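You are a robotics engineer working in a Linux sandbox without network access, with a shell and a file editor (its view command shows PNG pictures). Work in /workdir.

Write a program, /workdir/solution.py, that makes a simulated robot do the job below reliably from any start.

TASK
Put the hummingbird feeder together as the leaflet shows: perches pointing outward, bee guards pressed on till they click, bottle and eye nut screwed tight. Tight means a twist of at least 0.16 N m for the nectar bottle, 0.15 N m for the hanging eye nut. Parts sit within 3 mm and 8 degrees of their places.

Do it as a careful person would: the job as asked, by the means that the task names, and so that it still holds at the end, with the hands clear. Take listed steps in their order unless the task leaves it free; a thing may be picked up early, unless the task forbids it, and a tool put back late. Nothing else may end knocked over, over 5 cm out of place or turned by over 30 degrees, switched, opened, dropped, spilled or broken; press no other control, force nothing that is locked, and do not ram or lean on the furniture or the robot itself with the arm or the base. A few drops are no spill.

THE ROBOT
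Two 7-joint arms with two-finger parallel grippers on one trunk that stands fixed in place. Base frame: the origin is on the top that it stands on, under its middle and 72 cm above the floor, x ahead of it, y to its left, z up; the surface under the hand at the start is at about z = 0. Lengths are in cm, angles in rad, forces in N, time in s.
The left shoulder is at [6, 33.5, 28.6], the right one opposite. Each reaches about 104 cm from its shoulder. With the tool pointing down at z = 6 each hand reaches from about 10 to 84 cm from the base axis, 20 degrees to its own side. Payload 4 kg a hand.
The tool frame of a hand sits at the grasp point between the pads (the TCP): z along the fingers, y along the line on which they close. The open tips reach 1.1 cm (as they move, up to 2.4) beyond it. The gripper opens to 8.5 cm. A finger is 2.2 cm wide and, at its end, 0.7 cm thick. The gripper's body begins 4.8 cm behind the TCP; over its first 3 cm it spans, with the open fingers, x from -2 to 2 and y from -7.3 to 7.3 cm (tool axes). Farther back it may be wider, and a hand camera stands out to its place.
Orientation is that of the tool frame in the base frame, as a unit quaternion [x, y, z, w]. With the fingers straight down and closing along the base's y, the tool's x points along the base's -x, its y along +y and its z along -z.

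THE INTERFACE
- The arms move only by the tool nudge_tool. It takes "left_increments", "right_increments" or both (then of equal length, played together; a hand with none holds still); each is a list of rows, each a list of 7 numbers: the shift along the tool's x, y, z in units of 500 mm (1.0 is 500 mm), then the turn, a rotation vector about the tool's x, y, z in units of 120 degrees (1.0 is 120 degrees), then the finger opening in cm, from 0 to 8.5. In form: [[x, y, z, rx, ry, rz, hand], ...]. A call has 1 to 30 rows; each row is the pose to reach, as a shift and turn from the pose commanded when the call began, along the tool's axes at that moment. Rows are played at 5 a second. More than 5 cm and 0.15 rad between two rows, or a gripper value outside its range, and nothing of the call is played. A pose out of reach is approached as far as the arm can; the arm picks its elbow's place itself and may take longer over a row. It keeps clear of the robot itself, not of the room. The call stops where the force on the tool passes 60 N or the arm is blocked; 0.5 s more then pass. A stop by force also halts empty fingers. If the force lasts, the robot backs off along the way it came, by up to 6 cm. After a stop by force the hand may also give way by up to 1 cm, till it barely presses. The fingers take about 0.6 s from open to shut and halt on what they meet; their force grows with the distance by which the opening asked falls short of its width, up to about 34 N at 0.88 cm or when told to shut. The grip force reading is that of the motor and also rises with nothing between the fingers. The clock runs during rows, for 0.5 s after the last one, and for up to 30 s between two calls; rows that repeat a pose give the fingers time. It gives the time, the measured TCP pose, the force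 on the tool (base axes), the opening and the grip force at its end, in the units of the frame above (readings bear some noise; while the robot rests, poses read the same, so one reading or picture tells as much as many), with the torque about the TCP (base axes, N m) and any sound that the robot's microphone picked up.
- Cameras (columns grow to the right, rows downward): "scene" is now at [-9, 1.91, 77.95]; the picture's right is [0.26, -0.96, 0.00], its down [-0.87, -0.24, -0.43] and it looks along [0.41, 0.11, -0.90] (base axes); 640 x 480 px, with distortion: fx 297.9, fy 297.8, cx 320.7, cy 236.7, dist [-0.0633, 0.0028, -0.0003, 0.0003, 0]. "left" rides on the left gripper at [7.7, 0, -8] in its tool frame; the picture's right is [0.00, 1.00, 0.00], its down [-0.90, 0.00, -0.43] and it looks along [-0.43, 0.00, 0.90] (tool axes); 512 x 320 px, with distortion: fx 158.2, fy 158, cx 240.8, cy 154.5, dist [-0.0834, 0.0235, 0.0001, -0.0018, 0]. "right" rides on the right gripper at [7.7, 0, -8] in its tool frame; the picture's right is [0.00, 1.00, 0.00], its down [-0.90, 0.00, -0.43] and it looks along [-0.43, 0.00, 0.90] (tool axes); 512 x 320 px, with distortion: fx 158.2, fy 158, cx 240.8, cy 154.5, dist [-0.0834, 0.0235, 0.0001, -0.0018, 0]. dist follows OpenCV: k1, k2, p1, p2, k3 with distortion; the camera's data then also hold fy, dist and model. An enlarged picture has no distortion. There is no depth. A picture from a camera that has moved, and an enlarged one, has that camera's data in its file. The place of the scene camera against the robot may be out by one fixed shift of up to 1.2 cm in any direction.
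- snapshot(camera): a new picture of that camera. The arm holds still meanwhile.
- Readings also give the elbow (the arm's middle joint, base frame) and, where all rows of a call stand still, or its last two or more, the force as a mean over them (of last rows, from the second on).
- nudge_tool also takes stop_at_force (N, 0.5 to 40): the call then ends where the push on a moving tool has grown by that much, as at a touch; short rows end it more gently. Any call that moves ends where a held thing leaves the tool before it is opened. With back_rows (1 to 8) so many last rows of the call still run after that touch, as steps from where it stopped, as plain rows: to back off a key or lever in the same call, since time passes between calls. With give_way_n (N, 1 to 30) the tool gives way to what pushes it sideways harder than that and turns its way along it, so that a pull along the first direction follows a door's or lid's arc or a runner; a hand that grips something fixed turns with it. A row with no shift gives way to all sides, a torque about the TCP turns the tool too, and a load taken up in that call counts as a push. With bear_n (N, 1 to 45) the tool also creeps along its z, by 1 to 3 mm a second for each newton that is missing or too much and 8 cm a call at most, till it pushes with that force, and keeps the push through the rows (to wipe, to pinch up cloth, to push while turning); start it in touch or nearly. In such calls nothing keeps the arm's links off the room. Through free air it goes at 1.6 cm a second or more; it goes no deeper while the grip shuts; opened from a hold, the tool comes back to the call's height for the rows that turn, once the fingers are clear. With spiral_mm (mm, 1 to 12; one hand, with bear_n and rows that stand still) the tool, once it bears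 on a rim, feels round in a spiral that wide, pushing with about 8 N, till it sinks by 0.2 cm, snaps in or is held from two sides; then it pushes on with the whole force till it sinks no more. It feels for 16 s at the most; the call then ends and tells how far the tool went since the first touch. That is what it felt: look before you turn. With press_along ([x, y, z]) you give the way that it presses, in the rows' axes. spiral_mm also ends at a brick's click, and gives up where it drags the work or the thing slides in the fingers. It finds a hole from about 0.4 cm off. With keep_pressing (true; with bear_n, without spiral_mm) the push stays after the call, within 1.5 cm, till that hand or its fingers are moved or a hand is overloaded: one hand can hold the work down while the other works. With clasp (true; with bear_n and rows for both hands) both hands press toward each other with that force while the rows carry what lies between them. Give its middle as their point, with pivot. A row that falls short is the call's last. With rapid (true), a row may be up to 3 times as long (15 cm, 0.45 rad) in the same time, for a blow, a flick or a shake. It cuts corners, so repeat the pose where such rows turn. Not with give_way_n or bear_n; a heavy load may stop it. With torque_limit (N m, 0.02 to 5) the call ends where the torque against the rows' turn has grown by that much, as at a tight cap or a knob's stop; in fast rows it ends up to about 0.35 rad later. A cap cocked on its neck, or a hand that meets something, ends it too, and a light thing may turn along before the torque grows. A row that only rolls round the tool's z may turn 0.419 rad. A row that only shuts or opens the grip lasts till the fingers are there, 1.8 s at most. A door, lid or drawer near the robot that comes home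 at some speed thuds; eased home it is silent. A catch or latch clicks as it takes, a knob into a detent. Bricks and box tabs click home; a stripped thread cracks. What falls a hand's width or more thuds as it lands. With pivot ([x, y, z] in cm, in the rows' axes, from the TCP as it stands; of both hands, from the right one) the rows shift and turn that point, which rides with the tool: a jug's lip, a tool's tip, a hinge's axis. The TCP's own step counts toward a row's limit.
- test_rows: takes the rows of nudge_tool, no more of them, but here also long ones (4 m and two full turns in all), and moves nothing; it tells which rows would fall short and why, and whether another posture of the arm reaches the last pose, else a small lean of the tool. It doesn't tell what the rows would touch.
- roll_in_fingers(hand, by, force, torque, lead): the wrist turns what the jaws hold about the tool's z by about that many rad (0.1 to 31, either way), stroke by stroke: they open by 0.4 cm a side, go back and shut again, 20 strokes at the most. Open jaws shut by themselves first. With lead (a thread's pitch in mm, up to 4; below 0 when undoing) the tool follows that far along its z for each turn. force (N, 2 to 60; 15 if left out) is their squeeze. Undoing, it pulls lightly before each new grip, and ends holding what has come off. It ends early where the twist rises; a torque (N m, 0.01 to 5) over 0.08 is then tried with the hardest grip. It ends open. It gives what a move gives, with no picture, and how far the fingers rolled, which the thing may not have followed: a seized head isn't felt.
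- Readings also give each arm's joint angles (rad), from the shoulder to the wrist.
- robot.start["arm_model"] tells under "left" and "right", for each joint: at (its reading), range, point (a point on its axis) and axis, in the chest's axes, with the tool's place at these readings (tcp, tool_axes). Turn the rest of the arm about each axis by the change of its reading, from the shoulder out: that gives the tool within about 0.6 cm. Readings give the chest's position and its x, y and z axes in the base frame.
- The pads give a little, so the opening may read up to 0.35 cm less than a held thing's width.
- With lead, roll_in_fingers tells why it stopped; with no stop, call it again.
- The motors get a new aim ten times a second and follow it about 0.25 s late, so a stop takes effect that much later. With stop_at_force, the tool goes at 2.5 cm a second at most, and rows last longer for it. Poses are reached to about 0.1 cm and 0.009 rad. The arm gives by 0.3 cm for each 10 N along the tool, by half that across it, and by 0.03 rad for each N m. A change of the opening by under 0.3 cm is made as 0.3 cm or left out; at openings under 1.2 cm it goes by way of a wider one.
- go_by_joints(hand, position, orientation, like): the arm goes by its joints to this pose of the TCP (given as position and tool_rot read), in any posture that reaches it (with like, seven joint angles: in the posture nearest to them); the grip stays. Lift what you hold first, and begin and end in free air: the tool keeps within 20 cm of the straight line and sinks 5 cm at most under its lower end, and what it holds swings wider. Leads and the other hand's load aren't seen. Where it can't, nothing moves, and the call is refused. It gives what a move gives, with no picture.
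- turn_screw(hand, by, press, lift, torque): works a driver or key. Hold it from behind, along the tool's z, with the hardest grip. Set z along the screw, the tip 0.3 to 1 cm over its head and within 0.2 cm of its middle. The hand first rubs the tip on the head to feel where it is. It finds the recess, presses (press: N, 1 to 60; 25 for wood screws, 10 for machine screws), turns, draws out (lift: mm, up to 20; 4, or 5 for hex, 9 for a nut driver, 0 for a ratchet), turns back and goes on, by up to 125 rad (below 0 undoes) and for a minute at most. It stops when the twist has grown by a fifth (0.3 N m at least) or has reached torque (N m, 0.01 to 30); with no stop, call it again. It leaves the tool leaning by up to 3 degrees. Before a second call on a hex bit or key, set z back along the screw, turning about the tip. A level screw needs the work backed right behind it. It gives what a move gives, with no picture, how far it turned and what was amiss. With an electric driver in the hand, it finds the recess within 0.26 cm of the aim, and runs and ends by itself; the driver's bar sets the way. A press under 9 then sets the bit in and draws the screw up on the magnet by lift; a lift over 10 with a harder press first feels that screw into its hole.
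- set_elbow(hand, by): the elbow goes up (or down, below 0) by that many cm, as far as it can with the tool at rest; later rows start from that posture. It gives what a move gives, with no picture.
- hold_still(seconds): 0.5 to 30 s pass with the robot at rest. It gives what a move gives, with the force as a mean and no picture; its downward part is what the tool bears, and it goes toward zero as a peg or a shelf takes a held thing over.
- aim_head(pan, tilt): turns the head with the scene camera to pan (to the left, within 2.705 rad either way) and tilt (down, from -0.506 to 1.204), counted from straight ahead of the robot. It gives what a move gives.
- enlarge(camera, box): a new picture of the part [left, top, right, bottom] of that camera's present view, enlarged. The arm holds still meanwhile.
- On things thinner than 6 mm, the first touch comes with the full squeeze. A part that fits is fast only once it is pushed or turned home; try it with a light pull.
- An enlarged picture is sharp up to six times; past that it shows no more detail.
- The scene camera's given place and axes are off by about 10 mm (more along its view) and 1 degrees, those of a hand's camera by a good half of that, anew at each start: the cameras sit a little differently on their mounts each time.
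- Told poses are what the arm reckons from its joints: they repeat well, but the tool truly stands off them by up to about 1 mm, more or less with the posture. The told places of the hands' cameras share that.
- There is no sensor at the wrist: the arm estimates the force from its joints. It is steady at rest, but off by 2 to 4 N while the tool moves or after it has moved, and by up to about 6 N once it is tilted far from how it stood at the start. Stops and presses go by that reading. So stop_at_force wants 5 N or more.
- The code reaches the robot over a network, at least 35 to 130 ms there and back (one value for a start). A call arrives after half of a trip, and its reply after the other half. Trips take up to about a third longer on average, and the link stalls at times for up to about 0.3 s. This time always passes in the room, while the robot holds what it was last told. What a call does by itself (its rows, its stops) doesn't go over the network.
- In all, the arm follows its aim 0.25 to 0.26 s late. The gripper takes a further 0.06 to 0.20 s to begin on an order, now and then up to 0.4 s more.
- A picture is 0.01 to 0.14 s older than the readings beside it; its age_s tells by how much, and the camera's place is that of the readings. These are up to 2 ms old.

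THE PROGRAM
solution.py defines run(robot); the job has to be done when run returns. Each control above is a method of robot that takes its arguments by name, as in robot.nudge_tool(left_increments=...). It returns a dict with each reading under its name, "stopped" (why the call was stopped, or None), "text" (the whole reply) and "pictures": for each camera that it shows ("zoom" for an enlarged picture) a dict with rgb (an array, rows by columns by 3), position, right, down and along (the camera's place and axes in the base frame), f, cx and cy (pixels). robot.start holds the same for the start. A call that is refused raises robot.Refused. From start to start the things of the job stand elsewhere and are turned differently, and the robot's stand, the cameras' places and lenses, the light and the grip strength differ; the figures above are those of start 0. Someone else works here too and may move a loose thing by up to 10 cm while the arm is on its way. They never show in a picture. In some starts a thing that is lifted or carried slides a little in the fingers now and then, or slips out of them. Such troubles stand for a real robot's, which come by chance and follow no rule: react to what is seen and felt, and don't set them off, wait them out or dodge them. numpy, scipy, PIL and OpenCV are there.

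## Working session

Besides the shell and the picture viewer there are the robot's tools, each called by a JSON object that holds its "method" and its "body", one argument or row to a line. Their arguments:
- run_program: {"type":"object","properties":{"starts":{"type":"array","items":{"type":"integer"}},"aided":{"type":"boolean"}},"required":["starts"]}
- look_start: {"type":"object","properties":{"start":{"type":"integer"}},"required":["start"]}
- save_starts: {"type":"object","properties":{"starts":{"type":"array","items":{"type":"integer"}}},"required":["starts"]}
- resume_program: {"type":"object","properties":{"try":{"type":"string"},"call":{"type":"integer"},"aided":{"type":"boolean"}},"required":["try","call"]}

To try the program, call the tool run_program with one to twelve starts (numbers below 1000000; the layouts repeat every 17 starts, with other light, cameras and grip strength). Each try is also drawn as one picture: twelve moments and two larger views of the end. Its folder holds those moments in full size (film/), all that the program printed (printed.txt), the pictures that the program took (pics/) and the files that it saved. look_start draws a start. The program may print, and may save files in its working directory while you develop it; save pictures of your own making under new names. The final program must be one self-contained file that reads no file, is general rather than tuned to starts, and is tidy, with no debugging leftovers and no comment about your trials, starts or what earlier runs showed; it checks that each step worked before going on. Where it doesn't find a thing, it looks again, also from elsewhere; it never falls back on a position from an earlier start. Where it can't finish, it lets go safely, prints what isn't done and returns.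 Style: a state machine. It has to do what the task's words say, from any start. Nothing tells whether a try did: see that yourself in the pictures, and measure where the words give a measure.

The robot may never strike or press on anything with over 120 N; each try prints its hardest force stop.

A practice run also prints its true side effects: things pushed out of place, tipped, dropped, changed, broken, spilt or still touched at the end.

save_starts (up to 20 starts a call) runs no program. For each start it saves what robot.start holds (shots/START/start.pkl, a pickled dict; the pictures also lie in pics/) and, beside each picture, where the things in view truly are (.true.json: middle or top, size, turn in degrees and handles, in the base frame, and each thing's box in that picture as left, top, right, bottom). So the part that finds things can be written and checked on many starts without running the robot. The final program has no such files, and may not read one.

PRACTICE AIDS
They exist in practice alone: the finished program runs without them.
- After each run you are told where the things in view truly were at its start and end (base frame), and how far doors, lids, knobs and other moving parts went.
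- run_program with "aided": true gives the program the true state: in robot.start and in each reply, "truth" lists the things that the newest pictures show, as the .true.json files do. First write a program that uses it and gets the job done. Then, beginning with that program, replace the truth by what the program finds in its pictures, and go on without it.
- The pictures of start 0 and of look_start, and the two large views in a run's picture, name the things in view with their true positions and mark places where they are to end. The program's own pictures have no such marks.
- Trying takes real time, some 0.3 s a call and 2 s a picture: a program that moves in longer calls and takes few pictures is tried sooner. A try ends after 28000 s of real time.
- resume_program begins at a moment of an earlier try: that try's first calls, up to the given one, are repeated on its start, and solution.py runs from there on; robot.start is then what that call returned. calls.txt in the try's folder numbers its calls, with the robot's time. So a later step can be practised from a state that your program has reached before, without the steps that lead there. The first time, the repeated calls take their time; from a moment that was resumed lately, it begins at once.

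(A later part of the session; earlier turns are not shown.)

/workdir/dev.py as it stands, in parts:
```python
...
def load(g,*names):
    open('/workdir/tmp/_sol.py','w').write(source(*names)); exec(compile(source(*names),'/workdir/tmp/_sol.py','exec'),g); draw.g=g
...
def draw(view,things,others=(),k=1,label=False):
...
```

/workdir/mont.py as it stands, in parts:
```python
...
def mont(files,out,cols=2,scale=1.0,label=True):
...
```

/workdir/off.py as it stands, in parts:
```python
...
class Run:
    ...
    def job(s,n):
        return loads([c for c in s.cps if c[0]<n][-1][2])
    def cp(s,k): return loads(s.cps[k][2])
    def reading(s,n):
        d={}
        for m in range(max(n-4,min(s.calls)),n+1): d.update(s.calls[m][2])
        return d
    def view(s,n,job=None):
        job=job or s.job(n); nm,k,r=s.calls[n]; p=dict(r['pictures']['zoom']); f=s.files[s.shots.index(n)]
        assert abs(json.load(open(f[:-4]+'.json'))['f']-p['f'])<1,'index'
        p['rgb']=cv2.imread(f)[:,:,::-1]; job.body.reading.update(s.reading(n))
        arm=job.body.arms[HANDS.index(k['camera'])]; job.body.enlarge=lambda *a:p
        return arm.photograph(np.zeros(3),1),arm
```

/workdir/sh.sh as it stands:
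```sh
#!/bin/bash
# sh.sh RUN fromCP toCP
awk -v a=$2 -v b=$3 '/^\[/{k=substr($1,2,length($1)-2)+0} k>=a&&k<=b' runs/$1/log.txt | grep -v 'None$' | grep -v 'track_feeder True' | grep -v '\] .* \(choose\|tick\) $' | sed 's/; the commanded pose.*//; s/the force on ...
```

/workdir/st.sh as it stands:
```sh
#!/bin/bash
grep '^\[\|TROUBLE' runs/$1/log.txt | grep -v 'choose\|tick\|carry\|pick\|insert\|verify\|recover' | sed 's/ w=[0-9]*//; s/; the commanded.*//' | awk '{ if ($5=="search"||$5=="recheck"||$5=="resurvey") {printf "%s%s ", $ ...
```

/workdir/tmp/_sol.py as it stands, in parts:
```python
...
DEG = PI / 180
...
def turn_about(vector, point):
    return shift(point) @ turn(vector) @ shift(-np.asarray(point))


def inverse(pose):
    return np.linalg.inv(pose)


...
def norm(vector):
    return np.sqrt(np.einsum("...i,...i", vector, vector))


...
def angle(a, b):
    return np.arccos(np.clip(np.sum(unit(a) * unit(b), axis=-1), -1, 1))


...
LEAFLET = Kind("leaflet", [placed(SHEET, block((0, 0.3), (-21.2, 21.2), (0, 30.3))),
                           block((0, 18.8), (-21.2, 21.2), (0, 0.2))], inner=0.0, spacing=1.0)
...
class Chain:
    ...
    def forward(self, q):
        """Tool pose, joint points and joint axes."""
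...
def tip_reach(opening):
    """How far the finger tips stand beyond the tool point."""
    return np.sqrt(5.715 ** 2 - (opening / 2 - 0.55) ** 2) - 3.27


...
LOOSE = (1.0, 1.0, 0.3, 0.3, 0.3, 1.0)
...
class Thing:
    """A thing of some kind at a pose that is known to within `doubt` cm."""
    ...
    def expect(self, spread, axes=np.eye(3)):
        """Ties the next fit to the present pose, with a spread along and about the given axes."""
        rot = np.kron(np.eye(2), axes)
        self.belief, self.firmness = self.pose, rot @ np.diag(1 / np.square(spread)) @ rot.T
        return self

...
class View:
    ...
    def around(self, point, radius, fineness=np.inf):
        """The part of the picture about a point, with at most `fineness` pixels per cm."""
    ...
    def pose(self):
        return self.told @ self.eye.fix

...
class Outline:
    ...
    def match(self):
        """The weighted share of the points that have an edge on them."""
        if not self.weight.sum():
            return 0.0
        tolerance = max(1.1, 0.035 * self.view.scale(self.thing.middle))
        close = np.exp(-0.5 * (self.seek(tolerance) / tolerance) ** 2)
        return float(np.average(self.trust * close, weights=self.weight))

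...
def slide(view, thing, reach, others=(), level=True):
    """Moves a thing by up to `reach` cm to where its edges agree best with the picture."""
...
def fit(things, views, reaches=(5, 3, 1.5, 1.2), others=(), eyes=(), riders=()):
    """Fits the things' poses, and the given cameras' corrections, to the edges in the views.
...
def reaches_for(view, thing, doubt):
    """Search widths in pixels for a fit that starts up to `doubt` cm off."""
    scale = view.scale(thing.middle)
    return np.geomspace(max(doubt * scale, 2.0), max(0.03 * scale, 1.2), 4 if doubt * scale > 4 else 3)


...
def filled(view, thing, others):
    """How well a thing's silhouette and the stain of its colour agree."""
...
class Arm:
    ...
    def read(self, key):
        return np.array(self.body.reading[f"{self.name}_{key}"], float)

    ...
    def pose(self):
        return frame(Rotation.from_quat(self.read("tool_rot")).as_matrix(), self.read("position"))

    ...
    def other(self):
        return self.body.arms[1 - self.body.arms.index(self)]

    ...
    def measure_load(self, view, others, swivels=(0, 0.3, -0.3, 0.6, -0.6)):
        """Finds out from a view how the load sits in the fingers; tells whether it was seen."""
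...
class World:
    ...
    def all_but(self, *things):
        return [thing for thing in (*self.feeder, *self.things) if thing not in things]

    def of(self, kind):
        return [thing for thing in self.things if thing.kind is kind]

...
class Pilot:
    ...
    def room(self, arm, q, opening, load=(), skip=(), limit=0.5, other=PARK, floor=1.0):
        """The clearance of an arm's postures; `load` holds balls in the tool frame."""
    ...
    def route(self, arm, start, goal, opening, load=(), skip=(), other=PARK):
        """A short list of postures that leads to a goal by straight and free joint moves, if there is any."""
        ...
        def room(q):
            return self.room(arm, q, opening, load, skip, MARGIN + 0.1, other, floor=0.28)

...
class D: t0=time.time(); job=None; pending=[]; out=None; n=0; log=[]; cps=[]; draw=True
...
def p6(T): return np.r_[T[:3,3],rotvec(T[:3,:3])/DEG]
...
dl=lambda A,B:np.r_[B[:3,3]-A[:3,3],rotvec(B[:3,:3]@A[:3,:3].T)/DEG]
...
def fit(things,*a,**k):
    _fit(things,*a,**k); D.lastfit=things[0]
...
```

```bash
cd /workdir && ./sh.sh 015_start59 80 89 170; cat > tmp/r6.py <<'E'
exec(open('off.py').read())
R=Run('015_start59'); ims=[]
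for n in (310,314):
    j=R.job(n); D.job=j; v,arm=R.view(n,j); load=arm.load; near=v.around(load.middle,2.2,999)
    k=300/near.size[0]
    ims.append(draw(near,[],k=k)); ims.append(draw(near,[load],k=k)); arm.measure_load(v,j.world.all_but()); ims.append(draw(near,[load],k=k)); print(filled(v,load,j.world.all_but()))
cv2.imwrite('tmp/a.png',mont(ims,3))
E
OMP_NUM_THREADS=1 python tmp/r6.py
```

```text
[80] #298 t=505 cpu=117 pick 
   302 track True [ 0.02  0.02  0.   -0.17 -0.27 -0.54] z 0.01 s 0.88
[81] #306 t=520 cpu=118 carry 
   310 measure_load True [-0.3   0.09  0.12 -0.2  -2.06 -3.25] s 0.58 w 1.68 y 0.08
[82] #311 t=526 cpu=120 insert 
   314 measure_load True [-0.07  0.01  0.1   0.02 -0.01 -1.4 ] s 0.58 w 1.68 y 0.09
    local [-0.05  0.05 -0.03] 0.82 0.57
   316 nudge_tool stopped in row 11 (right hand): force
    release at [-0.04  0.1   0.38]
[83] #318 t=538 cpu=121 verify 
   321 seated False [ 0.06 -0.04  0.01 -2.09 -0.14 -4.23] s 0.36 seen 1.00
   325 seated False [-0.14 -0.05  0.01 -2.16 -0.96 -2.11] s 0.34 seen 1.00
   329 seated False [-0.15  0.15  0.    2.69  1.02  1.46] s 0.28 seen 1.00
[84] #329 t=560 cpu=125 reject 
[85] #329 t=560 cpu=125 look bee guard [56.22  8.86  3.54] tilt 0 s 0.58
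[87] #332 t=564 cpu=127 look bee guard [60.47  9.32  0.  ] tilt 0 s 0.74
[88] #339 t=583 cpu=135 make_plan bee guard [60.65  9.95  1.09] tilt 106 s 0.72
   0 measure_load True [-0.3   0.09  0.12 -0.2  -2.06 -3.25] s 0.58 w 1.68 y 0.08
0.6741063796013603
   0 measure_load True [ 0.08  0.02 -0.02 -0.34  7.38 -8.58] s 0.59 w 1.68 y 0.10
0.7122005977358044Traceback (most recent call last):
  File "/workdir/tmp/r6.py", line 7, in <module>
    cv2.imwrite('tmp/a.png',mont(ims,3))
                            ~~~~^^^^^^^
  File "/workdir/mont.py", line 13, in mont
    cv2.imwrite(out,M)
    ~~~~~~~~~~~^^^^^^^
cv2.error: OpenCV(4.12.0) :-1: error: (-5:Bad argument) in function 'imwrite'
> Overload resolution failed:
>  - Expected 'filename' to be a str or path-like object
>  - Expected 'filename' to be a str or path-like object
```

```bash
cd /workdir && cat mont.py; sed -i "s|cv2.imwrite('tmp/a.png',mont(ims,3))|mont(ims,'tmp/a.png',3)|" tmp/r6.py; OMP_NUM_THREADS=1 python tmp/r6.py
```

```text
import sys,cv2,numpy as np
def mont(files,out,cols=2,scale=1.0,label=True):
    ims=[]
    for f in files:
        im=cv2.imread(f) if isinstance(f,str) else f
        if scale!=1: im=cv2.resize(im,None,fx=scale,fy=scale,interpolation=cv2.INTER_AREA if scale<1 else cv2.INTER_CUBIC)
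        if label and isinstance(f,str): cv2.putText(im,f.split('/')[-1][:-4],(2,12),0,0.4,(0,255,255),1)
        ims.append(im)
    h=max(i.shape[0] for i in ims); w=max(i.shape[1] for i in ims)
    rows=(len(ims)+cols-1)//cols
    M=np.zeros((rows*h,cols*w,3),np.uint8)
    for k,i in enumerate(ims): M[k//cols*h:k//cols*h+i.shape[0],k%cols*w:k%cols*w+i.shape[1]]=i
    cv2.imwrite(out,M)
if __name__=='__main__':
    mont(sys.argv[4:],sys.argv[1],int(sys.argv[2]),float(sys.argv[3]))
   0 measure_load True [-0.3   0.09  0.12 -0.2  -2.06 -3.25] s 0.58 w 1.68 y 0.08
0.6741063796013603
   0 measure_load True [ 0.08  0.02 -0.02 -0.34  7.38 -8.58] s 0.59 w 1.68 y 0.10
0.7122005977358044
```

View /workdir/tmp/a.png

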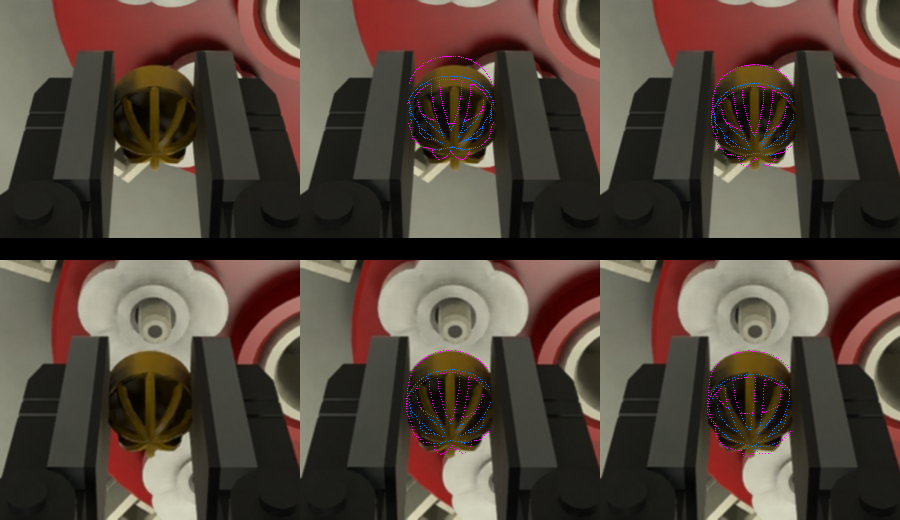

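```bash
cd /workdir && cat > tmp/r6.py <<'E'
exec(open('off.py').read())
R=Run('015_start59'); ims=[]
for n in (310,314):
    j=R.job(310); D.job=j; v,arm=R.view(n,j); load=arm.load; near=v.around(load.middle,2.2,999); others=j.world.all_but()
    k=300/near.size[0]; tool=load.pose@inverse(arm.hold); view = v.around(load.middle, load.solid.radius + 1.5, 60 / load.solid.radius + 20); res=[]
    for sw in np.arange(-.9,.91,.15):
        trial = Thing(load.kind, tool @ turn_about(Y * sw, Z * (tip_reach(arm.width) - 0.4)) @ arm.hold)
        slide(view, trial, 0.8, others, level=False); trial.expect(LOOSE, tool[:3, :3]); fit([trial], [view], reaches_for(view, trial, 0.15), others)
        print(n,round(sw,2),dl(arm.hold,inverse(tool)@trial.pose),round(trial.score,2),round(filled(v,trial,others),2)); res.append(trial)
    res.sort(key=lambda t:-t.score); ims+=[draw(near,[t],k=k) for t in res[:3]]
mont(ims,'tmp/a.png',3)
E
OMP_NUM_THREADS=1 python tmp/r6.py; grep -h measure_load runs/015_*/log.txt | awk '{for(i=1;i<=NF;i++) if($i=="s") print $(i+1), $(i+3)}' | awk '{w=sprintf("%.1f",$2); n[w]++; if($1<0.62) lo[w]++; s[w]+=$1} END{for(w in n) print w,n[w],lo[w]+0,s[w]/n[w]}' | sort -n
```

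```text
310 -0.9 [ -0.47   0.09  -0.2   -0.07 -54.2   -4.48] 0.51 0.73
310 -0.75 [ -0.15   0.1   -0.5   -4.42 -41.39  -1.28] 0.47 0.71
310 -0.6 [ -0.02   0.07  -0.5   -2.07 -30.92   0.7 ] 0.5 0.74
310 -0.45 [ -0.47   0.1   -0.6    1.38 -27.54  -4.08] 0.45 0.48
310 -0.3 [ -0.42   0.09  -0.64   0.05 -19.42  -1.15] 0.5 0.5
310 -0.15 [-0.53  0.09  0.54 -0.33  1.47 -0.46] 0.61 0.72
310 0.0 [-0.55  0.09  0.57 -0.45  2.2  -0.87] 0.61 0.73
310 0.15 [-0.18  0.12  0.05 -0.59  5.12 -1.43] 0.57 0.72
310 0.3 [-0.05  0.12  0.32 -3.1  17.33  0.03] 0.51 0.72
310 0.45 [-0.03  0.09  0.33 -1.25 19.19  0.47] 0.51 0.72
310 0.6 [ 0.75  0.29 -0.32 -0.96 35.66 -4.84] 0.53 0.71
310 0.75 [ 0.57  0.31 -0.1  -1.56 36.28 -2.9 ] 0.53 0.74
310 0.9 [ 0.49  0.21  0.11  5.2  52.3  -2.16] 0.51 0.76
314 -0.9 [ -0.41   0.09  -0.32  -0.69 -55.97  -2.57] 0.46 0.68
314 -0.75 [ -0.14   0.07  -0.51  -2.41 -40.96   1.23] 0.45 0.65
314 -0.6 [ -0.04   0.06  -0.49  -1.27 -31.29   0.96] 0.47 0.67
314 -0.45 [ -0.38   0.11  -0.67  -0.14 -27.21  -3.39] 0.41 0.49
314 -0.3 [-0.36  0.08  0.15  0.18 -7.46  1.48] 0.55 0.66
314 -0.15 [-0.48  0.09  0.42 -0.77 -0.73  1.51] 0.59 0.66
314 0.0 [-0.42  0.09  0.36  1.07  2.34 -9.25] 0.6 0.69
314 0.15 [-0.28  0.11  0.16 -2.67  3.32  7.6 ] 0.57 0.7
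314 0.3 [-0.58  0.09  0.64 -2.25  4.24  5.58] 0.59 0.69
314 0.45 [ 0.02  0.08  0.27 -1.54 19.32  0.12] 0.51 0.72
314 0.6 [ 0.37  0.27  0.15  1.08 34.78 -3.58] 0.48 0.74
314 0.75 [ 0.71  0.28 -0.19  0.3  42.21 -4.85] 0.48 0.74
314 0.9 [ 0.66  0.28 -0.09  2.43 55.59  1.11] 0.55 0.75
0.5 14 0 0.827143
0.6 4 0 0.7725
1.3 110 0 0.775
1.6 2 0 0.77
1.7 99 2 0.786667
2.4 3 0 0.84
2.9 4 0 0.8075
3.0 2 0 0.92
3.2 12 0 0.746667
3.3 121 1 0.748264
4.3 2 0 0.8
4.4 10 0 0.793
4.6 12 0 0.815833
5.2 10 10 0.567
5.3 4 4 0.5875
5.5 6 4 0.545
5.6 12 6 0.6475
```

View /workdir/tmp/a.png

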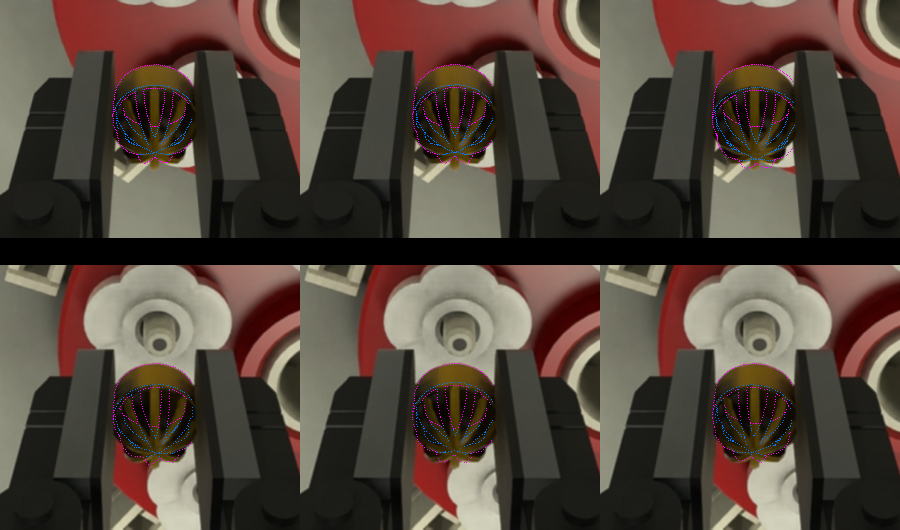

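```bash
cd /workdir && sed -i 's/np.arange(-.9,.91,.15)/np.arange(-3.1,3.1,.2)/; s/for n in (310,314)/for n in (310,)/; s/print(n,round(sw,2),/trial.score>.53 and print(n,round(sw,2),/' tmp/r6.py && cat >> tmp/r6.py <<'E'
for n in (298,302,321,325):
    j=R.job(n); D.job=j; v,arm=R.view(n,j); near=v.around(j.part.middle,2.0,999); ims.append(draw(near,[],k=300/near.size[0]))
print(p6(j.plan.grasp), p6(inverse(j.plan.grasp)))
mont(ims,'tmp/a.png',4)
E
OMP_NUM_THREADS=1 python tmp/r6.py
```

```text
310 -3.1 [ -0.18   0.07  -0.73  -1.19 178.38  -0.69] 0.58 0.69
310 -0.1 [-0.54  0.09  0.56 -0.15  1.72 -1.32] 0.61 0.72
310 0.1 [-0.28  0.1   0.17 -0.68  3.81 -2.34] 0.57 0.72
310 0.5 [ 0.64  0.34 -0.19 -3.58 35.38 -3.89] 0.54 0.73
310 0.7 [ 0.66  0.33 -0.21 -2.61 35.45 -4.11] 0.54 0.73
310 1.1 [ 0.86  0.26 -0.38  3.64 55.52  0.57] 0.58 0.77
310 1.9 [  0.24   0.1   -0.62   1.12 111.28   1.81] 0.55 0.71
310 2.1 [  0.42   0.07  -1.04  -0.47 118.04  -1.43] 0.55 0.72
[   0.11   -0.28    2.64 -149.66  100.      0.  ] [  -0.3    -0.      2.64  149.66 -100.     -0.  ]
```

View /workdir/tmp/a.png

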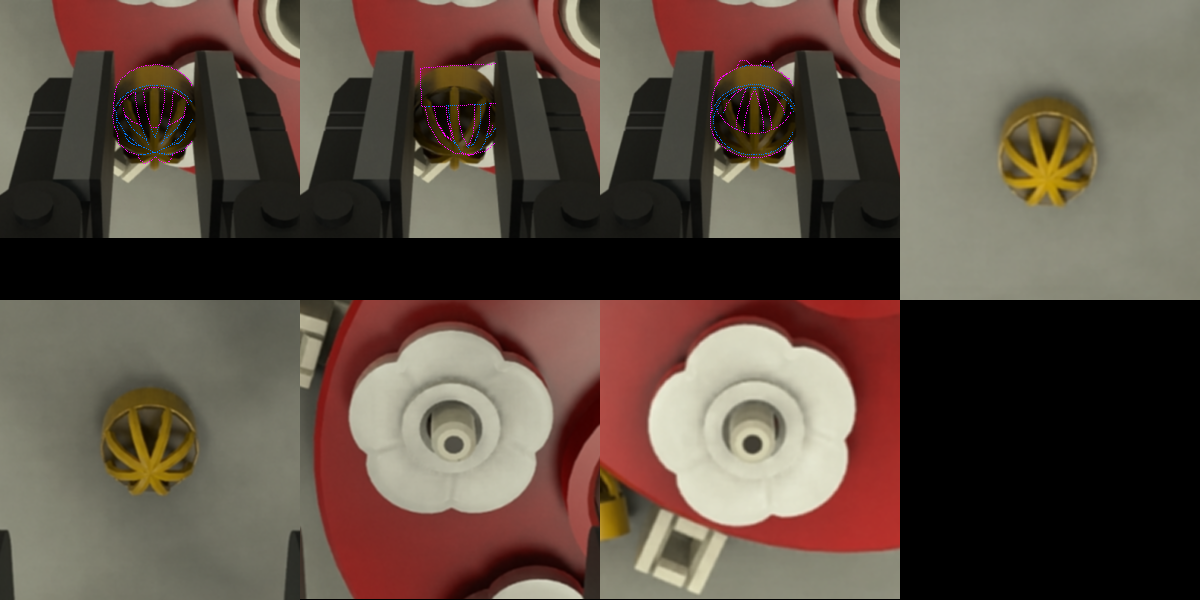

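```bash
cd /workdir && cat > tmp/r7.py <<'E'
import re,glob,numpy as np
for f in sorted(glob.glob('runs/015_*/log.txt')):
    kind='';state='';out=[]
    L=open(f).read().split('\n')
    for i,l in enumerate(L):
        m=re.match(r'\[\d+\].* w=\d+ (\w+) ?(\w+)?',l)
        if m: state=m[1]; kind=m[2] if m[2] and state=='make_plan' else kind
        m=re.match(r' +(\d+) measure_load (\w+) \[(.*?)\] s (\S+)',l)
        if m:
            d=np.array(m[3].split(),float)
            if m[2]=='False' or np.linalg.norm(d[:3])>.2 or np.linalg.norm(d[3:])>6:
                rel=[x for x in L[i:i+14] if 'release at' in x or 'spiral' in x or 'set_down' in x or 'TROUBLE' in x]
                if rel and 'set_down' in rel[0]: continue
                print(f[14:16],m[1],kind,state,m[2],d[:3],d[3:].round(),m[4],'|',' '.join(rel[0].split())[:70] if rel else '')
E
python tmp/r7.py; grep -h -i "spiral" runs/015_*/log.txt | cut -c1-250 | head -12
```

```text
51 94 flower carry True [ 0.06 -0.26 -0.04] [0. 1. 1.] 0.74 | spiral [ 0.11 -0.04 1.51] -> [ 0.23 -0.36 0.11]
51 123 flower carry True [ 0.12 -0.29  0.01] [ 0. -0.  2.] 0.66 | release at [0.03 0.04 0.09]
51 150 flower carry True [ 0.18 -0.22 -0.05] [-0.  1.  1.] 0.74 | spiral [-0.05 0.05 1.53] -> [-0.39 -0. 0.07]
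51 278 bee carry True [-0.13  0.14 -0.11] [ 1. -2.  0.] 0.77 | release at [-0.11 0.09 0.09]
51 417 bee carry True [-0.2   0.09 -0.09] [-0. -4. -0.] 0.79 | spiral [ 0.03 -0.06 0.73] -> [ 0.08 -0.35 0.12]
51 524 perch carry True [ 0.06 -0.2   0.03] [ 1. -1.  1.] 0.79 | release at [-0.07 -0.07 0.04]
51 554 perch carry True [-0.07 -0.23  0.  ] [-1. -2. -1.] 0.72 | release at [ 0. -0.09 0.14]
51 588 perch carry True [ 0.02 -0.21 -0.01] [-2.  0. -2.] 0.75 | release at [-0.07 -0.04 0.21]
51 615 bottle carry True [-0.35 -0.23 -0.11] [-1. -1. -1.] 0.56 | release at [0.02 0.07 0.98]
51 619 bottle insert True [ 0.28  0.11 -0.1 ] [-1.  1.  1.] 0.61 | release at [0.02 0.07 0.98]
51 712 ant carry True [-0.07 -0.25 -0.16] [ 1. -1. -0.] 0.53 | 
51 806 eye carry True [ 0.03 -0.24 -0.03] [-0.  0.  0.] 0.81 | release at [-0.15 -0.03 0.8 ]
52 127 flower carry True [-0.24  0.23 -0.  ] [ 0. -0.  1.] 0.73 | release at [ 0.02 -0.08 0.08]
52 154 flower carry True [-0.25  0.23 -0.03] [1. 1. 0.] 0.76 | release at [-0.07 -0.05 0.05]
52 259 flower carry True [0.17 0.19 0.  ] [-0. -0.  1.] 0.80 | spiral [ 0. -0.09 1.39] -> [ 0.32 -0.03 -0.21]
52 395 bee carry True [0.2  0.05 0.03] [ 1. -0. -0.] 0.81 | spiral [ 0.04 -0.02 0.56] -> [ 0.05 -0. 0.05]
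52 435 bee carry True [-0.09  0.17 -0.09] [-0. -3. -0.] 0.78 | spiral [-0.07 0.02 0.61] -> [-0.11 0.09 0.13]
52 535 perch carry True [-0.19  0.11 -0.05] [ 2. -1.  1.] 0.79 | release at [-0.03 -0.05 0.17]
52 652 perch carry True [0.16 0.05 0.15] [ 1. -1.  1.] 0.79 | release at [-0.11 0.04 0.05]
53 238 flower carry True [ 0.21 -0.11  0.03] [ 0. -0. -0.] 0.80 | release at [ 0.06 -0.15 0. ]
53 290 flower carry True [-0.02  0.21 -0.06] [ -1.   4. -14.] 0.67 | release at [-0.02 -0.09 0.04]
53 695 bottle carry True [ 0.14  0.16 -0.17] [-0.  2.  0.] 0.63 | release at [-0.07 0.09 0.83]
54 201 flower carry True [-0.06 -0.2  -0.01] [-0. -0. -0.] 0.78 | release at [0.08 0.05 0. ]
54 233 flower carry True [-0.13 -0.16 -0.  ] [ 0. -0. -0.] 0.72 | spiral [-0.03 0.09 1.41] -> [-0.32 -0.03 -0.04]
54 261 bee carry True [-0.16 -0.12 -0.09] [ 1. -4.  0.] 0.81 | release at [0.03 0.04 0.13]
54 297 bee carry True [-0.16 -0.12 -0.07] [-0. -3.  0.] 0.80 | release at [-0.03 0. 0.17]
54 333 bee carry True [-0.17 -0.11 -0.02] [ 1. -2. -0.] 0.81 | release at [0.05 0.05 0.11]
54 368 bee carry True [-0.14 -0.17 -0.1 ] [ 0. -3.  0.] 0.80 | release at [0.01 0.04 0.15]
55 191 flower carry True [-0.   -0.19 -0.08] [-0. -0.  0.] 0.72 | release at [-0.03 0.1 0.06]
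55 394 bee carry True [-0.14 -0.15  0.08] [1. 0. 0.] 0.80 | release at [-0.02 0.08 -0.01]
55 532 perch carry True [-0.09 -0.15 -0.1 ] [-1.  0. -1.] 0.82 | release at [-0.02 -0.01 0.02]
56 122 flower carry True [-0.06 -0.21  0.01] [-0.  0.  1.] 0.80 | release at [0.01 0.09 0.07]
56 358 bee carry True [-0.03  0.22 -0.1 ] [ 1. -2. -0.] 0.84 | release at [ 0.01 -0.03 0.14]
56 393 bee carry True [-0.12  0.07 -0.08] [ 1.  2. -7.] 0.80 | release at [0.01 0.04 0.2 ]
56 747 bottle carry True [-0.22 -0.04 -0.09] [ 0.  0. -0.] 0.46 | release at [ 0.11 -0.24 0.41]
58 174 flower carry True [-0.15 -0.25  0.06] [ 0. -0. -0.] 0.72 | spiral [ 0.08 -0.06 1.66] -> [-0.13 0.22 -0.01]
58 460 flower carry True [ 0.04  0.16 -0.03] [-6. -1. 16.] 0.78 | spiral [-0.08 -0.01 1.49] -> [0.02 0.01 0.88]
58 516 flower carry True [-0.04  0.23 -0.01] [0. 0. 1.] 0.71 | spiral [ 0.08 -0. 0.89] -> [-0.14 0.26 0.89]
59 310 bee carry True [-0.3   0.09  0.12] [-0. -2. -3.] 0.58 | release at [-0.04 0.1 0.38]
59 363 bee carry True [-0.17  0.13 -0.04] [-1. -2.  0.] 0.79 | spiral [0.01 0. 0.75] -> [-0.32 -0.17 0.15]
60 87 flower carry True [ 0.05 -0.23  0.01] [-0.  0. -0.] 0.71 | spiral [-0.04 -0.02 1.53] -> [-0.27 -0.2 0. ]
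60 158 flower insert False [0. 0. 0.] [0. 0. 0.] 0.75 | spiral [ 0.04 -0.05 0.72] -> [ 0.04 -0.07 0.67]
60 167 flower insert False [0. 0. 0.] [0. 0. 0.] 0.75 | spiral [-0.32 -0.29 0.71] -> [-0.54 -0.85 0.58]
60 274 flower carry True [-0.24  0.15  0.02] [0. 0. 1.] 0.80 | spiral [-0.07 -0.12 1.44] -> [-0.12 -0.24 -0.1 ]
60 373 bee carry True [-0.16  0.13 -0.02] [ 0. -2.  0.] 0.83 | release at [ 0.07 -0.06 0.12]
60 408 bee carry True [-0.21  0.07 -0.11] [ 0. -3. -0.] 0.80 | release at [ 0.13 -0.01 0.19]
60 444 bee carry True [-0.16  0.15  0.02] [-0. -3. -0.] 0.81 | release at [0.06 0.01 0.1 ]
60 484 perch carry True [-0.1  -0.14 -0.16] [-1.  1. -2.] 0.77 | release at [-0.01 -0.05 0.05]
60 515 perch carry True [-0.19 -0.23 -0.15] [-0.  0. -2.] 0.79 | spiral [-0. -0.04 1.19] -> [ 0.03 0.13 -0.02]
61 65 cover carry True [-0.18 -0.   -0.14] [-0. -0. -4.] 0.85 | release at [ 0.04 -0.08 0.02]
61 121 flower carry True [0.04 0.16 0.01] [-0. -2. 11.] 0.78 | release at [ 0.08 -0.08 0.02]
61 494 bee carry True [0.08 0.2  0.02] [ 1. -1. -1.] 0.78 | spiral [ 0.01 -0.05 0.6 ] -> [0.34 0.17 0.06]
61 537 perch carry True [-0.17  0.07 -0.08] [ 1. -0. -0.] 0.80 | release at [ 0.05 -0.01 0.07]
61 669 perch carry True [0.07 0.22 0.01] [-1.  0.  0.] 0.79 | release at [-0.02 -0. 0.06]
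61 710 bottle carry True [ 0.32  0.07 -0.17] [-0.  2.  0.] 0.54 | release at [0.01 0.02 0.88]
62 82 flower carry True [ 0.19 -0.09  0.06] [ 0. -0. -0.] 0.74 | spiral [0.02 0.04 1.46] -> [ 0. 0.09 -0.04]
62 176 flower carry True [ 0.19 -0.    0.07] [0. 0. 0.] 0.73 | spiral [ 0.07 -0.05 1.38] -> [-0.28 0.1 -0.06]
62 236 flower carry True [0.06 0.2  0.04] [ 1. -0.  1.] 0.75 | release at [ 0.04 0. -0.04]
62 407 bee carry True [0.1  0.15 0.1 ] [ 0. -1. -0.] 0.82 | release at [ 0.06 -0.04 0.07]
62 615 perch carry True [-0.4   0.03  0.  ] [-1. -1. -0.] 0.83 | spiral [-0.09 0.02 1.06] -> [-0.32 -0.18 -0.06]
62 709 bottle carry True [-0.52  0.14 -0.18] [ 1. -1.  2.] 0.62 | release at [-0.02 -0.12 1.05]
62 713 bottle insert True [ 0.29 -0.   -0.11] [-0.  1.  1.] 0.65 | release at [-0.02 -0.12 1.05]
    spiral [0.04 0.02 2.04] -> [ 0.05 -0.27 -0.05]
    spiral [ 0.11 -0.04  1.51] -> [ 0.23 -0.36  0.11]
    spiral [-0.05  0.05  1.53] -> [-0.39 -0.    0.07]
    spiral [ 0.06 -0.1   1.69] -> [-0.04  0.19  0.04]
    spiral [-0.09 -0.04  1.5 ] -> [-0.26  0.13  0.03]
    spiral [-0.03  0.01  0.59] -> [-0.12  0.09  0.13]
    spiral [ 0.03 -0.06  0.73] -> [ 0.08 -0.35  0.12]
    spiral [ 0.04 -0.01  3.05] -> [ 0.1   0.06 -0.03]
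    spiral [ 0.   -0.09  1.39] -> [ 0.32 -0.03 -0.21]
    spiral [0.02 0.07 0.69] -> [ 0.1  -0.16  0.15]
    spiral [ 0.04 -0.02  0.56] -> [ 0.05 -0.    0.05]
    spiral [-0.07  0.02  0.61] -> [-0.11  0.09  0.13]
```

```bash
cd /workdir && grep -H "transfer .* lean" runs/01[2-5]*/log.txt | awk '$6!="0"' | cut -c1-170 | head; echo; grep -h "transfer .* lean" runs/015*/log.txt | awk '{print $3,$4,$9}' | sort | uniq -c; ./sh.sh 015_start57 34 62 170
```

```text
runs/015_start54/log.txt:   transfer left aside 0 -0.25 0.88 lean 67>67 w 1.3 open 3.1 3.1 to [ 33.59 -17.82   1.2 ] tilt 23
runs/015_start62/log.txt:   transfer left aside 0 -0.25 0.75 lean 57>57 w 1.3 open 3.1 3.1 to [58.08  4.91  1.2 ] tilt 23

     50 aside 0 w
    199 seat 0 w
      1 seat 11 w
[35] #143 t=287 cpu=77 look flower [ 28.58 -34.38   0.  ] tilt 0 s 0.81
[36] #148 t=294 cpu=79 make_plan flower [ 28.68 -33.93  -0.03] tilt 0 s 0.81
   transfer right seat 0 0 0.73 lean 10>10 w 3.6 open 5.4 5.4 to [24.57 17.77  2.39] tilt 0
[37] #148 t=294 cpu=79 pick 
   152 track True [ 0.08 -0.02  0.03  0.25 -0.78 -0.02] z -0.02 s 0.89
[38] #156 t=308 cpu=80 carry 
  REFUSED go_by_joints it found no way there; nothing moved
   159 nudge_tool stopped in row 19 (right hand): the held thing left the tool
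TROUBLE the right arm was stopped on its way: stopped in row 19 (right hand): the held thing left the tool
[39] #159 t=317 cpu=80 recover 
[41] #164 t=324 cpu=81 look flower [67.14 -2.8  -0.  ] tilt 0 s 0.76
[42] #172 t=338 cpu=87 make_plan flower [67.22 -3.03  0.69] tilt 178 s 0.50
[44] #172 t=338 cpu=87 look flower [ 23.36 -23.72   0.  ] tilt 0 s 0.65
[45] #178 t=352 cpu=90 make_plan flower [ 23.07 -24.09   0.03] tilt 0 s 0.86
   transfer left seat 0 0 0.87 lean 0>0 w 3.6 open 5.4 5.4 to [32.09 22.6   2.41] tilt 0
[46] #178 t=352 cpu=91 pick 
   182 track True [ 0.    0.03  0.02 -0.52  0.59  0.13] z 0.04 s 0.89
[47] #186 t=365 cpu=91 carry 
   190 measure_load True [ 0.08 -0.12  0.02 -0.01 -0.05 -0.14] s 0.84 w 3.33 y -0.03
[48] #191 t=371 cpu=93 insert 
   194 measure_load True [ 0.01 -0.   -0.01 -0.05  0.08  0.05] s 0.82 w 3.33 y -0.03
    local [-0.05  0.01 -0.02] 0.80 0.00
   196 nudge_tool stopped in row 19 (left hand): force
    release at [-0.01 -0.    0.03]
[49] #198 t=383 cpu=93 verify 
   201 seated True [-0.01 -0.05  0.03 -0.54  0.59  0.42] s 0.90 seen 0.92
[52] #201 t=384 cpu=94 look flower [  5.37 -27.27   1.46] tilt 60 s 0.48
[54] #204 t=390 cpu=94 look flower [67.22 -3.03  0.69] tilt 178 s 0.50
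[55] #213 t=407 cpu=101 make_plan flower [67.11 -2.98  0.88] tilt 178 s 0.50
[57] #213 t=407 cpu=101 look flower [67.11 -2.98  0.88] tilt 178 s 0.50
[59] #216 t=416 cpu=103 search 
[61] #221 t=428 cpu=104 search 
```

```bash
cd /workdir && cat > tmp/r8.py <<'E'
exec(open('off.py').read())
R=Run('015_start57'); j=R.cp(38); j.body.reading.update(R.reading(156)); D.job=j; arm=j.plan.arm; P=j.pilot
print(arm.q,j.plan.place.raised, arm.other.q)
r=P.route(arm,arm.q,j.plan.place.raised,arm.width,arm.cargo,other=arm.other.q)
for q in r: t=arm.chain.forward(q)[0]; print(q,t[:3,3],t[:3,2])
q=np.linspace(arm.q,j.plan.place.raised,12); print(np.column_stack([arm.chain.forward(q)[0][:,:3,3],P.room(arm,q,arm.width,arm.cargo,(),3,arm.other.q,.28)]))
print(p6(j.world.table.pose),j.world.wall,p6(j.world.of(LEAFLET)[0].pose))
# statistics of all carries
for s in range(51,63):
    R=Run(f'015_start{s}'); out=[]
    for k,(n,name,b) in enumerate(R.cps[:-1]):
        if name=='carry':
            m=R.cps[k+1][0]; j=R.cp(k); h=j.plan.arm.name
            P=np.array([R.calls[c][2][h+'_position'] for c in range(n,m+1) if h+'_position' in R.calls[c][2]]); Q=np.array([R.calls[c][2][h+'_joint angles'] for c in range(n,m+1) if h+'_position' in R.calls[c][2]])
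            path=j.plan.arm.chain.forward(np.vstack([np.linspace(a,b,8) for a,b in zip(Q,Q[1:])]))[0]
            z=path[:,2,3].max()-max(P[0,2],P[-1,2]); lean=angle(path[:,:3,2],-Z)/DEG; extra=lean.max()-max(lean[0],lean[-1])
            if z>6 or extra>20: out.append(f'{n}:z+{z:.0f},l+{extra:.0f}{"F" if Q[0,5]*Q[-1,5]<0 else ""}')
    print(s,out)
E
OMP_NUM_THREADS=1 python tmp/r8.py
```

```text
[ 0.2   0.36  0.23  2.37 -0.04  0.57 -2.77] [ 1.53  0.97  0.94  1.35  2.24 -1.35 -0.56] [-0.02 -0.1  -0.02  1.   -0.01  1.5  -2.49]
[ 0.2   0.36  0.23  2.37 -0.04  0.57 -2.77] [ 29.13 -33.98   8.67] [-0.15 -0.05 -0.99]
[ 0.25  0.17  0.26  2.26  0.02  0.86 -2.83] [ 29.13 -33.98  15.67] [-0.15 -0.05 -0.99]
[ 1.54  0.89  0.98  1.27  2.31 -1.48 -0.62] [27.81 17.49 16.72] [-0.17  0.01 -0.99]
[ 1.53  0.97  0.94  1.35  2.24 -1.35 -0.56] [27.81 17.49  9.72] [-0.17  0.01 -0.99]
[[ 29.13 -33.98   8.67   1.63]
 [ 39.37 -35.36   8.62   1.58]
 [ 49.6  -32.98  10.11   1.95]
 [ 58.22 -26.79  12.53   2.57]
 [ 63.79 -17.5   15.1    3.  ]
 [ 65.41  -6.5   17.05   3.  ]
 [ 62.91   4.45  17.8    3.  ]
 [ 56.95  13.58  17.13   0.3 ]
 [ 48.89  19.55  15.24   3.  ]
 [ 40.41  21.83  12.76   2.71]
 [ 33.07  20.77  10.6    2.14]
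 [ 27.81  17.49   9.72   1.93]]
[ 36.53  16.55  -0.    -0.04   0.01 -90.14] 41.5 [55.36 36.6  -0.02 -0.06 -0.03 -8.77]
51 ['90:z+6,l+0', '175:z+6,l+0', '212:z+6,l+0', '413:z+7,l+0', '520:z+7,l+0', '550:z+11,l+0', '582:z+10,l+14F', '610:z+7,l+0', '779:z+11,l+0']
52 ['74:z+7,l+2', '123:z+7,l+0', '150:z+6,l+0', '431:z+7,l+0', '471:z+7,l+0', '625:z+7,l+0', '648:z+11,l+0', '675:z+17,l+0']
53 ['68:z+7,l+0', '96:z+12,l+0', '234:z+7,l+0', '286:z+6,l+1', '454:z+7,l+13', '566:z+15,l+25', '597:z+7,l+0', '663:z+7,l+0', '691:z+7,l+0', '803:z+11,l+0F', '845:z+23,l+0']
54 ['68:z+21,l+19', '88:z+7,l+0', '229:z+10,l+0', '439:z+17,l+0', '464:z+7,l+0', '495:z+6,l+0', '556:z+7,l+0', '580:z+11,l+0', '615:z+14,l+0F', '643:z+18,l+0', '667:z+7,l+0', '695:z+16,l+0', '826:z+22,l+0']
55 ['50:z+7,l+6', '117:z+6,l+0', '304:z+7,l+0', '390:z+7,l+1', '493:z+7,l+0', '566:z+16,l+25F', '607:z+22,l+0', '632:z+6,l+0', '664:z+16,l+0', '688:z+7,l+0', '711:z+7,l+0', '734:z+7,l+0', '779:z+7,l+0', '803:z+7,l+0', '848:z+7,l+0']Traceback (most recent call last):
  File "/workdir/tmp/r8.py", line 15, in <module>
    path=j.plan.arm.chain.forward(np.vstack([np.linspace(a,b,8) for a,b in zip(Q,Q[1:])]))[0]
                                  ~~~~~~~~~^^^^^^^^^^^^^^^^^^^^^^^^^^^^^^^^^^^^^^^^^^^^^^
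    return _nx.concatenate(arrs, 0, dtype=dtype, casting=casting)
           ~~~~~~~~~~~~~~~^^^^^^^^^^^^^^^^^^^^^^^^^^^^^^^^^^^^^^^
ValueError: need at least one array to concatenate
```

```bash
cd /workdir && ./st.sh 015_start58 150 | sed -n '14,75p'; ./sh.sh 015_start58 108 119 170
```

```text
[20] #99 t=238 cpu=94 look cover [59.21 30.17 -0.13] tilt 0 s 0.79
[21] #103 t=245 cpu=95 make_plan cover [59.19 30.16 -0.1 ] tilt 0 s 0.85
[28] #128 t=284 cpu=102 look flower [34.47 -3.14  0.  ] tilt 0 s 0.80
[29] #132 t=288 cpu=104 make_plan flower [34.51 -3.22  0.09] tilt 0 s 0.72
[36] #157 t=324 cpu=107 look flower [13.92  6.83  0.  ] tilt 0 s 0.81
[37] #161 t=329 cpu=110 make_plan flower [14.    7.03  0.05] tilt 0 s 0.74
[44] #187 t=372 cpu=114 look flower [24.34 29.49  0.  ] tilt 0 s 0.79
[45] #194 t=385 cpu=116 make_plan flower [24.34 29.82  0.03] tilt 0 s 0.80
[52] #219 t=421 cpu=119 look flower [ 9.6   8.98 -0.  ] tilt 0 s 0.73
[54] #222 t=425 cpu=120 look flower [28.56 37.69  0.02] tilt 0 s 0.67
[55] #228 t=437 cpu=122 make_plan flower [28.63 37.4   0.04] tilt 0 s 0.78
[60] #261 t=488 cpu=130 reject 
[61] #261 t=488 cpu=130 look flower [36.41 16.51  2.42] tilt 0 s 0.61
[63]reche [65]searc [67]searc [69]searc [71]resur [73]reche [75]searc [77]searc 
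[79] #303 t=550 cpu=150 look flower [ 27.7 -19.7  -0. ] tilt 0 s 0.70
[81]searc [83]reche [85]searc [87]searc [89]searc [91]searc [93]reche [95]searc [97]searc [99]searc [101]searc [103]reche 
[105] #348 t=618 cpu=168 look flower [33.86 48.32 -0.  ] tilt 0 s 0.77
[107]resur 
[109] #362 t=630 cpu=173 look flower [ 3.92 -4.02  1.81] tilt 80 s 0.47
[111]searc [113]reche [115]searc 
[117] #383 t=681 cpu=180 look flower [5.64 0.29 0.94] tilt 40 s 0.56
[119] #386 t=686 cpu=181 look flower [ 3.14 -4.87  2.03] tilt 100 s 0.65
[121] #389 t=691 cpu=183 look flower [-15.61   2.06  -0.  ] tilt 0 s 0.74
TROUBLE no camera gets a view of [-16.   2.   0.]
[124]reche 
[126] #397 t=720 cpu=201 look flower [-15.61   2.06  -0.  ] tilt 0 s 0.74
[127] #402 t=742 cpu=213 make_plan flower [-15.02   2.06   0.06] tilt 0 s 0.73
TROUBLE the left arm finds no way to its goal
[131] #404 t=778 cpu=483 look flower [-15.02   2.06   0.06] tilt 0 s 0.73
TROUBLE no camera gets a view of [-15.   2.   1.]
[134] #412 t=811 cpu=494 look flower [-15.02   2.06   0.06] tilt 0 s 0.73
TROUBLE no camera gets a view of [-15.   2.   1.]
[137] #415 t=827 cpu=504 look flower [-15.02   2.06   0.06] tilt 0 s 0.73
TROUBLE no camera gets a view of [-15.   2.   1.]
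[140]reche 
[142] #422 t=854 cpu=523 look flower [-15.02   2.06   0.06] tilt 0 s 0.73
TROUBLE no camera gets a view of [-15.   2.   1.]
[145] #425 t=876 cpu=537 look flower [-15.02   2.06   0.06] tilt 0 s 0.73
TROUBLE no camera gets a view of [-15.   2.   1.]
[148] #426 t=893 cpu=552 look flower [-15.02   2.06   0.06] tilt 0 s 0.73
TROUBLE no camera gets a view of [-15.   2.   1.]
[151] #428 t=913 cpu=569 look flower [-15.02   2.06   0.06] tilt 0 s 0.73
TROUBLE no camera gets a view of [-15.   2.   1.]
[154]reche 
[156] #435 t=944 cpu=588 look flower [-15.02   2.06   0.06] tilt 0 s 0.73
TROUBLE no camera gets a view of [-15.   2.   1.]
[159] #438 t=961 cpu=599 look flower [-15.02   2.06   0.06] tilt 0 s 0.73
[160] #443 t=984 cpu=615 make_plan flower [-15.08   2.25   0.03] tilt 0 s 0.76
[163] #461 t=1045 cpu=634 replan 
TROUBLE the flower does not go onto its seat
[167] #492 t=1084 cpu=639 replan 
[169] #496 t=1090 cpu=640 set_down 
[171] #500 t=1097 cpu=640 look flower [37.93 -2.98  0.  ] tilt 0 s 0.74
[172] #504 t=1100 cpu=641 make_plan flower [38.13 -2.88  0.01] tilt 0 s 0.81
TROUBLE the flower does not go onto its seat
[176] #544 t=1175 cpu=648 give_up 
[177] #549 t=1185 cpu=648 end 
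[109] #362 t=630 cpu=173 look flower [ 3.92 -4.02  1.81] tilt 80 s 0.47
[111] #366 t=640 cpu=174 search 
[113] #373 t=655 cpu=176 recheck 
   378 seated False [ -0.43   0.02  -0.     1.07   1.13 -15.35] s 0.12 seen 0.91
   379 seated False [ 0.08  0.01  0.03  0.23 -0.38 -9.17] s 0.84 seen 0.91
[115] #379 t=672 cpu=179 search 
[117] #383 t=681 cpu=180 look flower [5.64 0.29 0.94] tilt 40 s 0.56
[119] #386 t=686 cpu=181 look flower [ 3.14 -4.87  2.03] tilt 100 s 0.65
```

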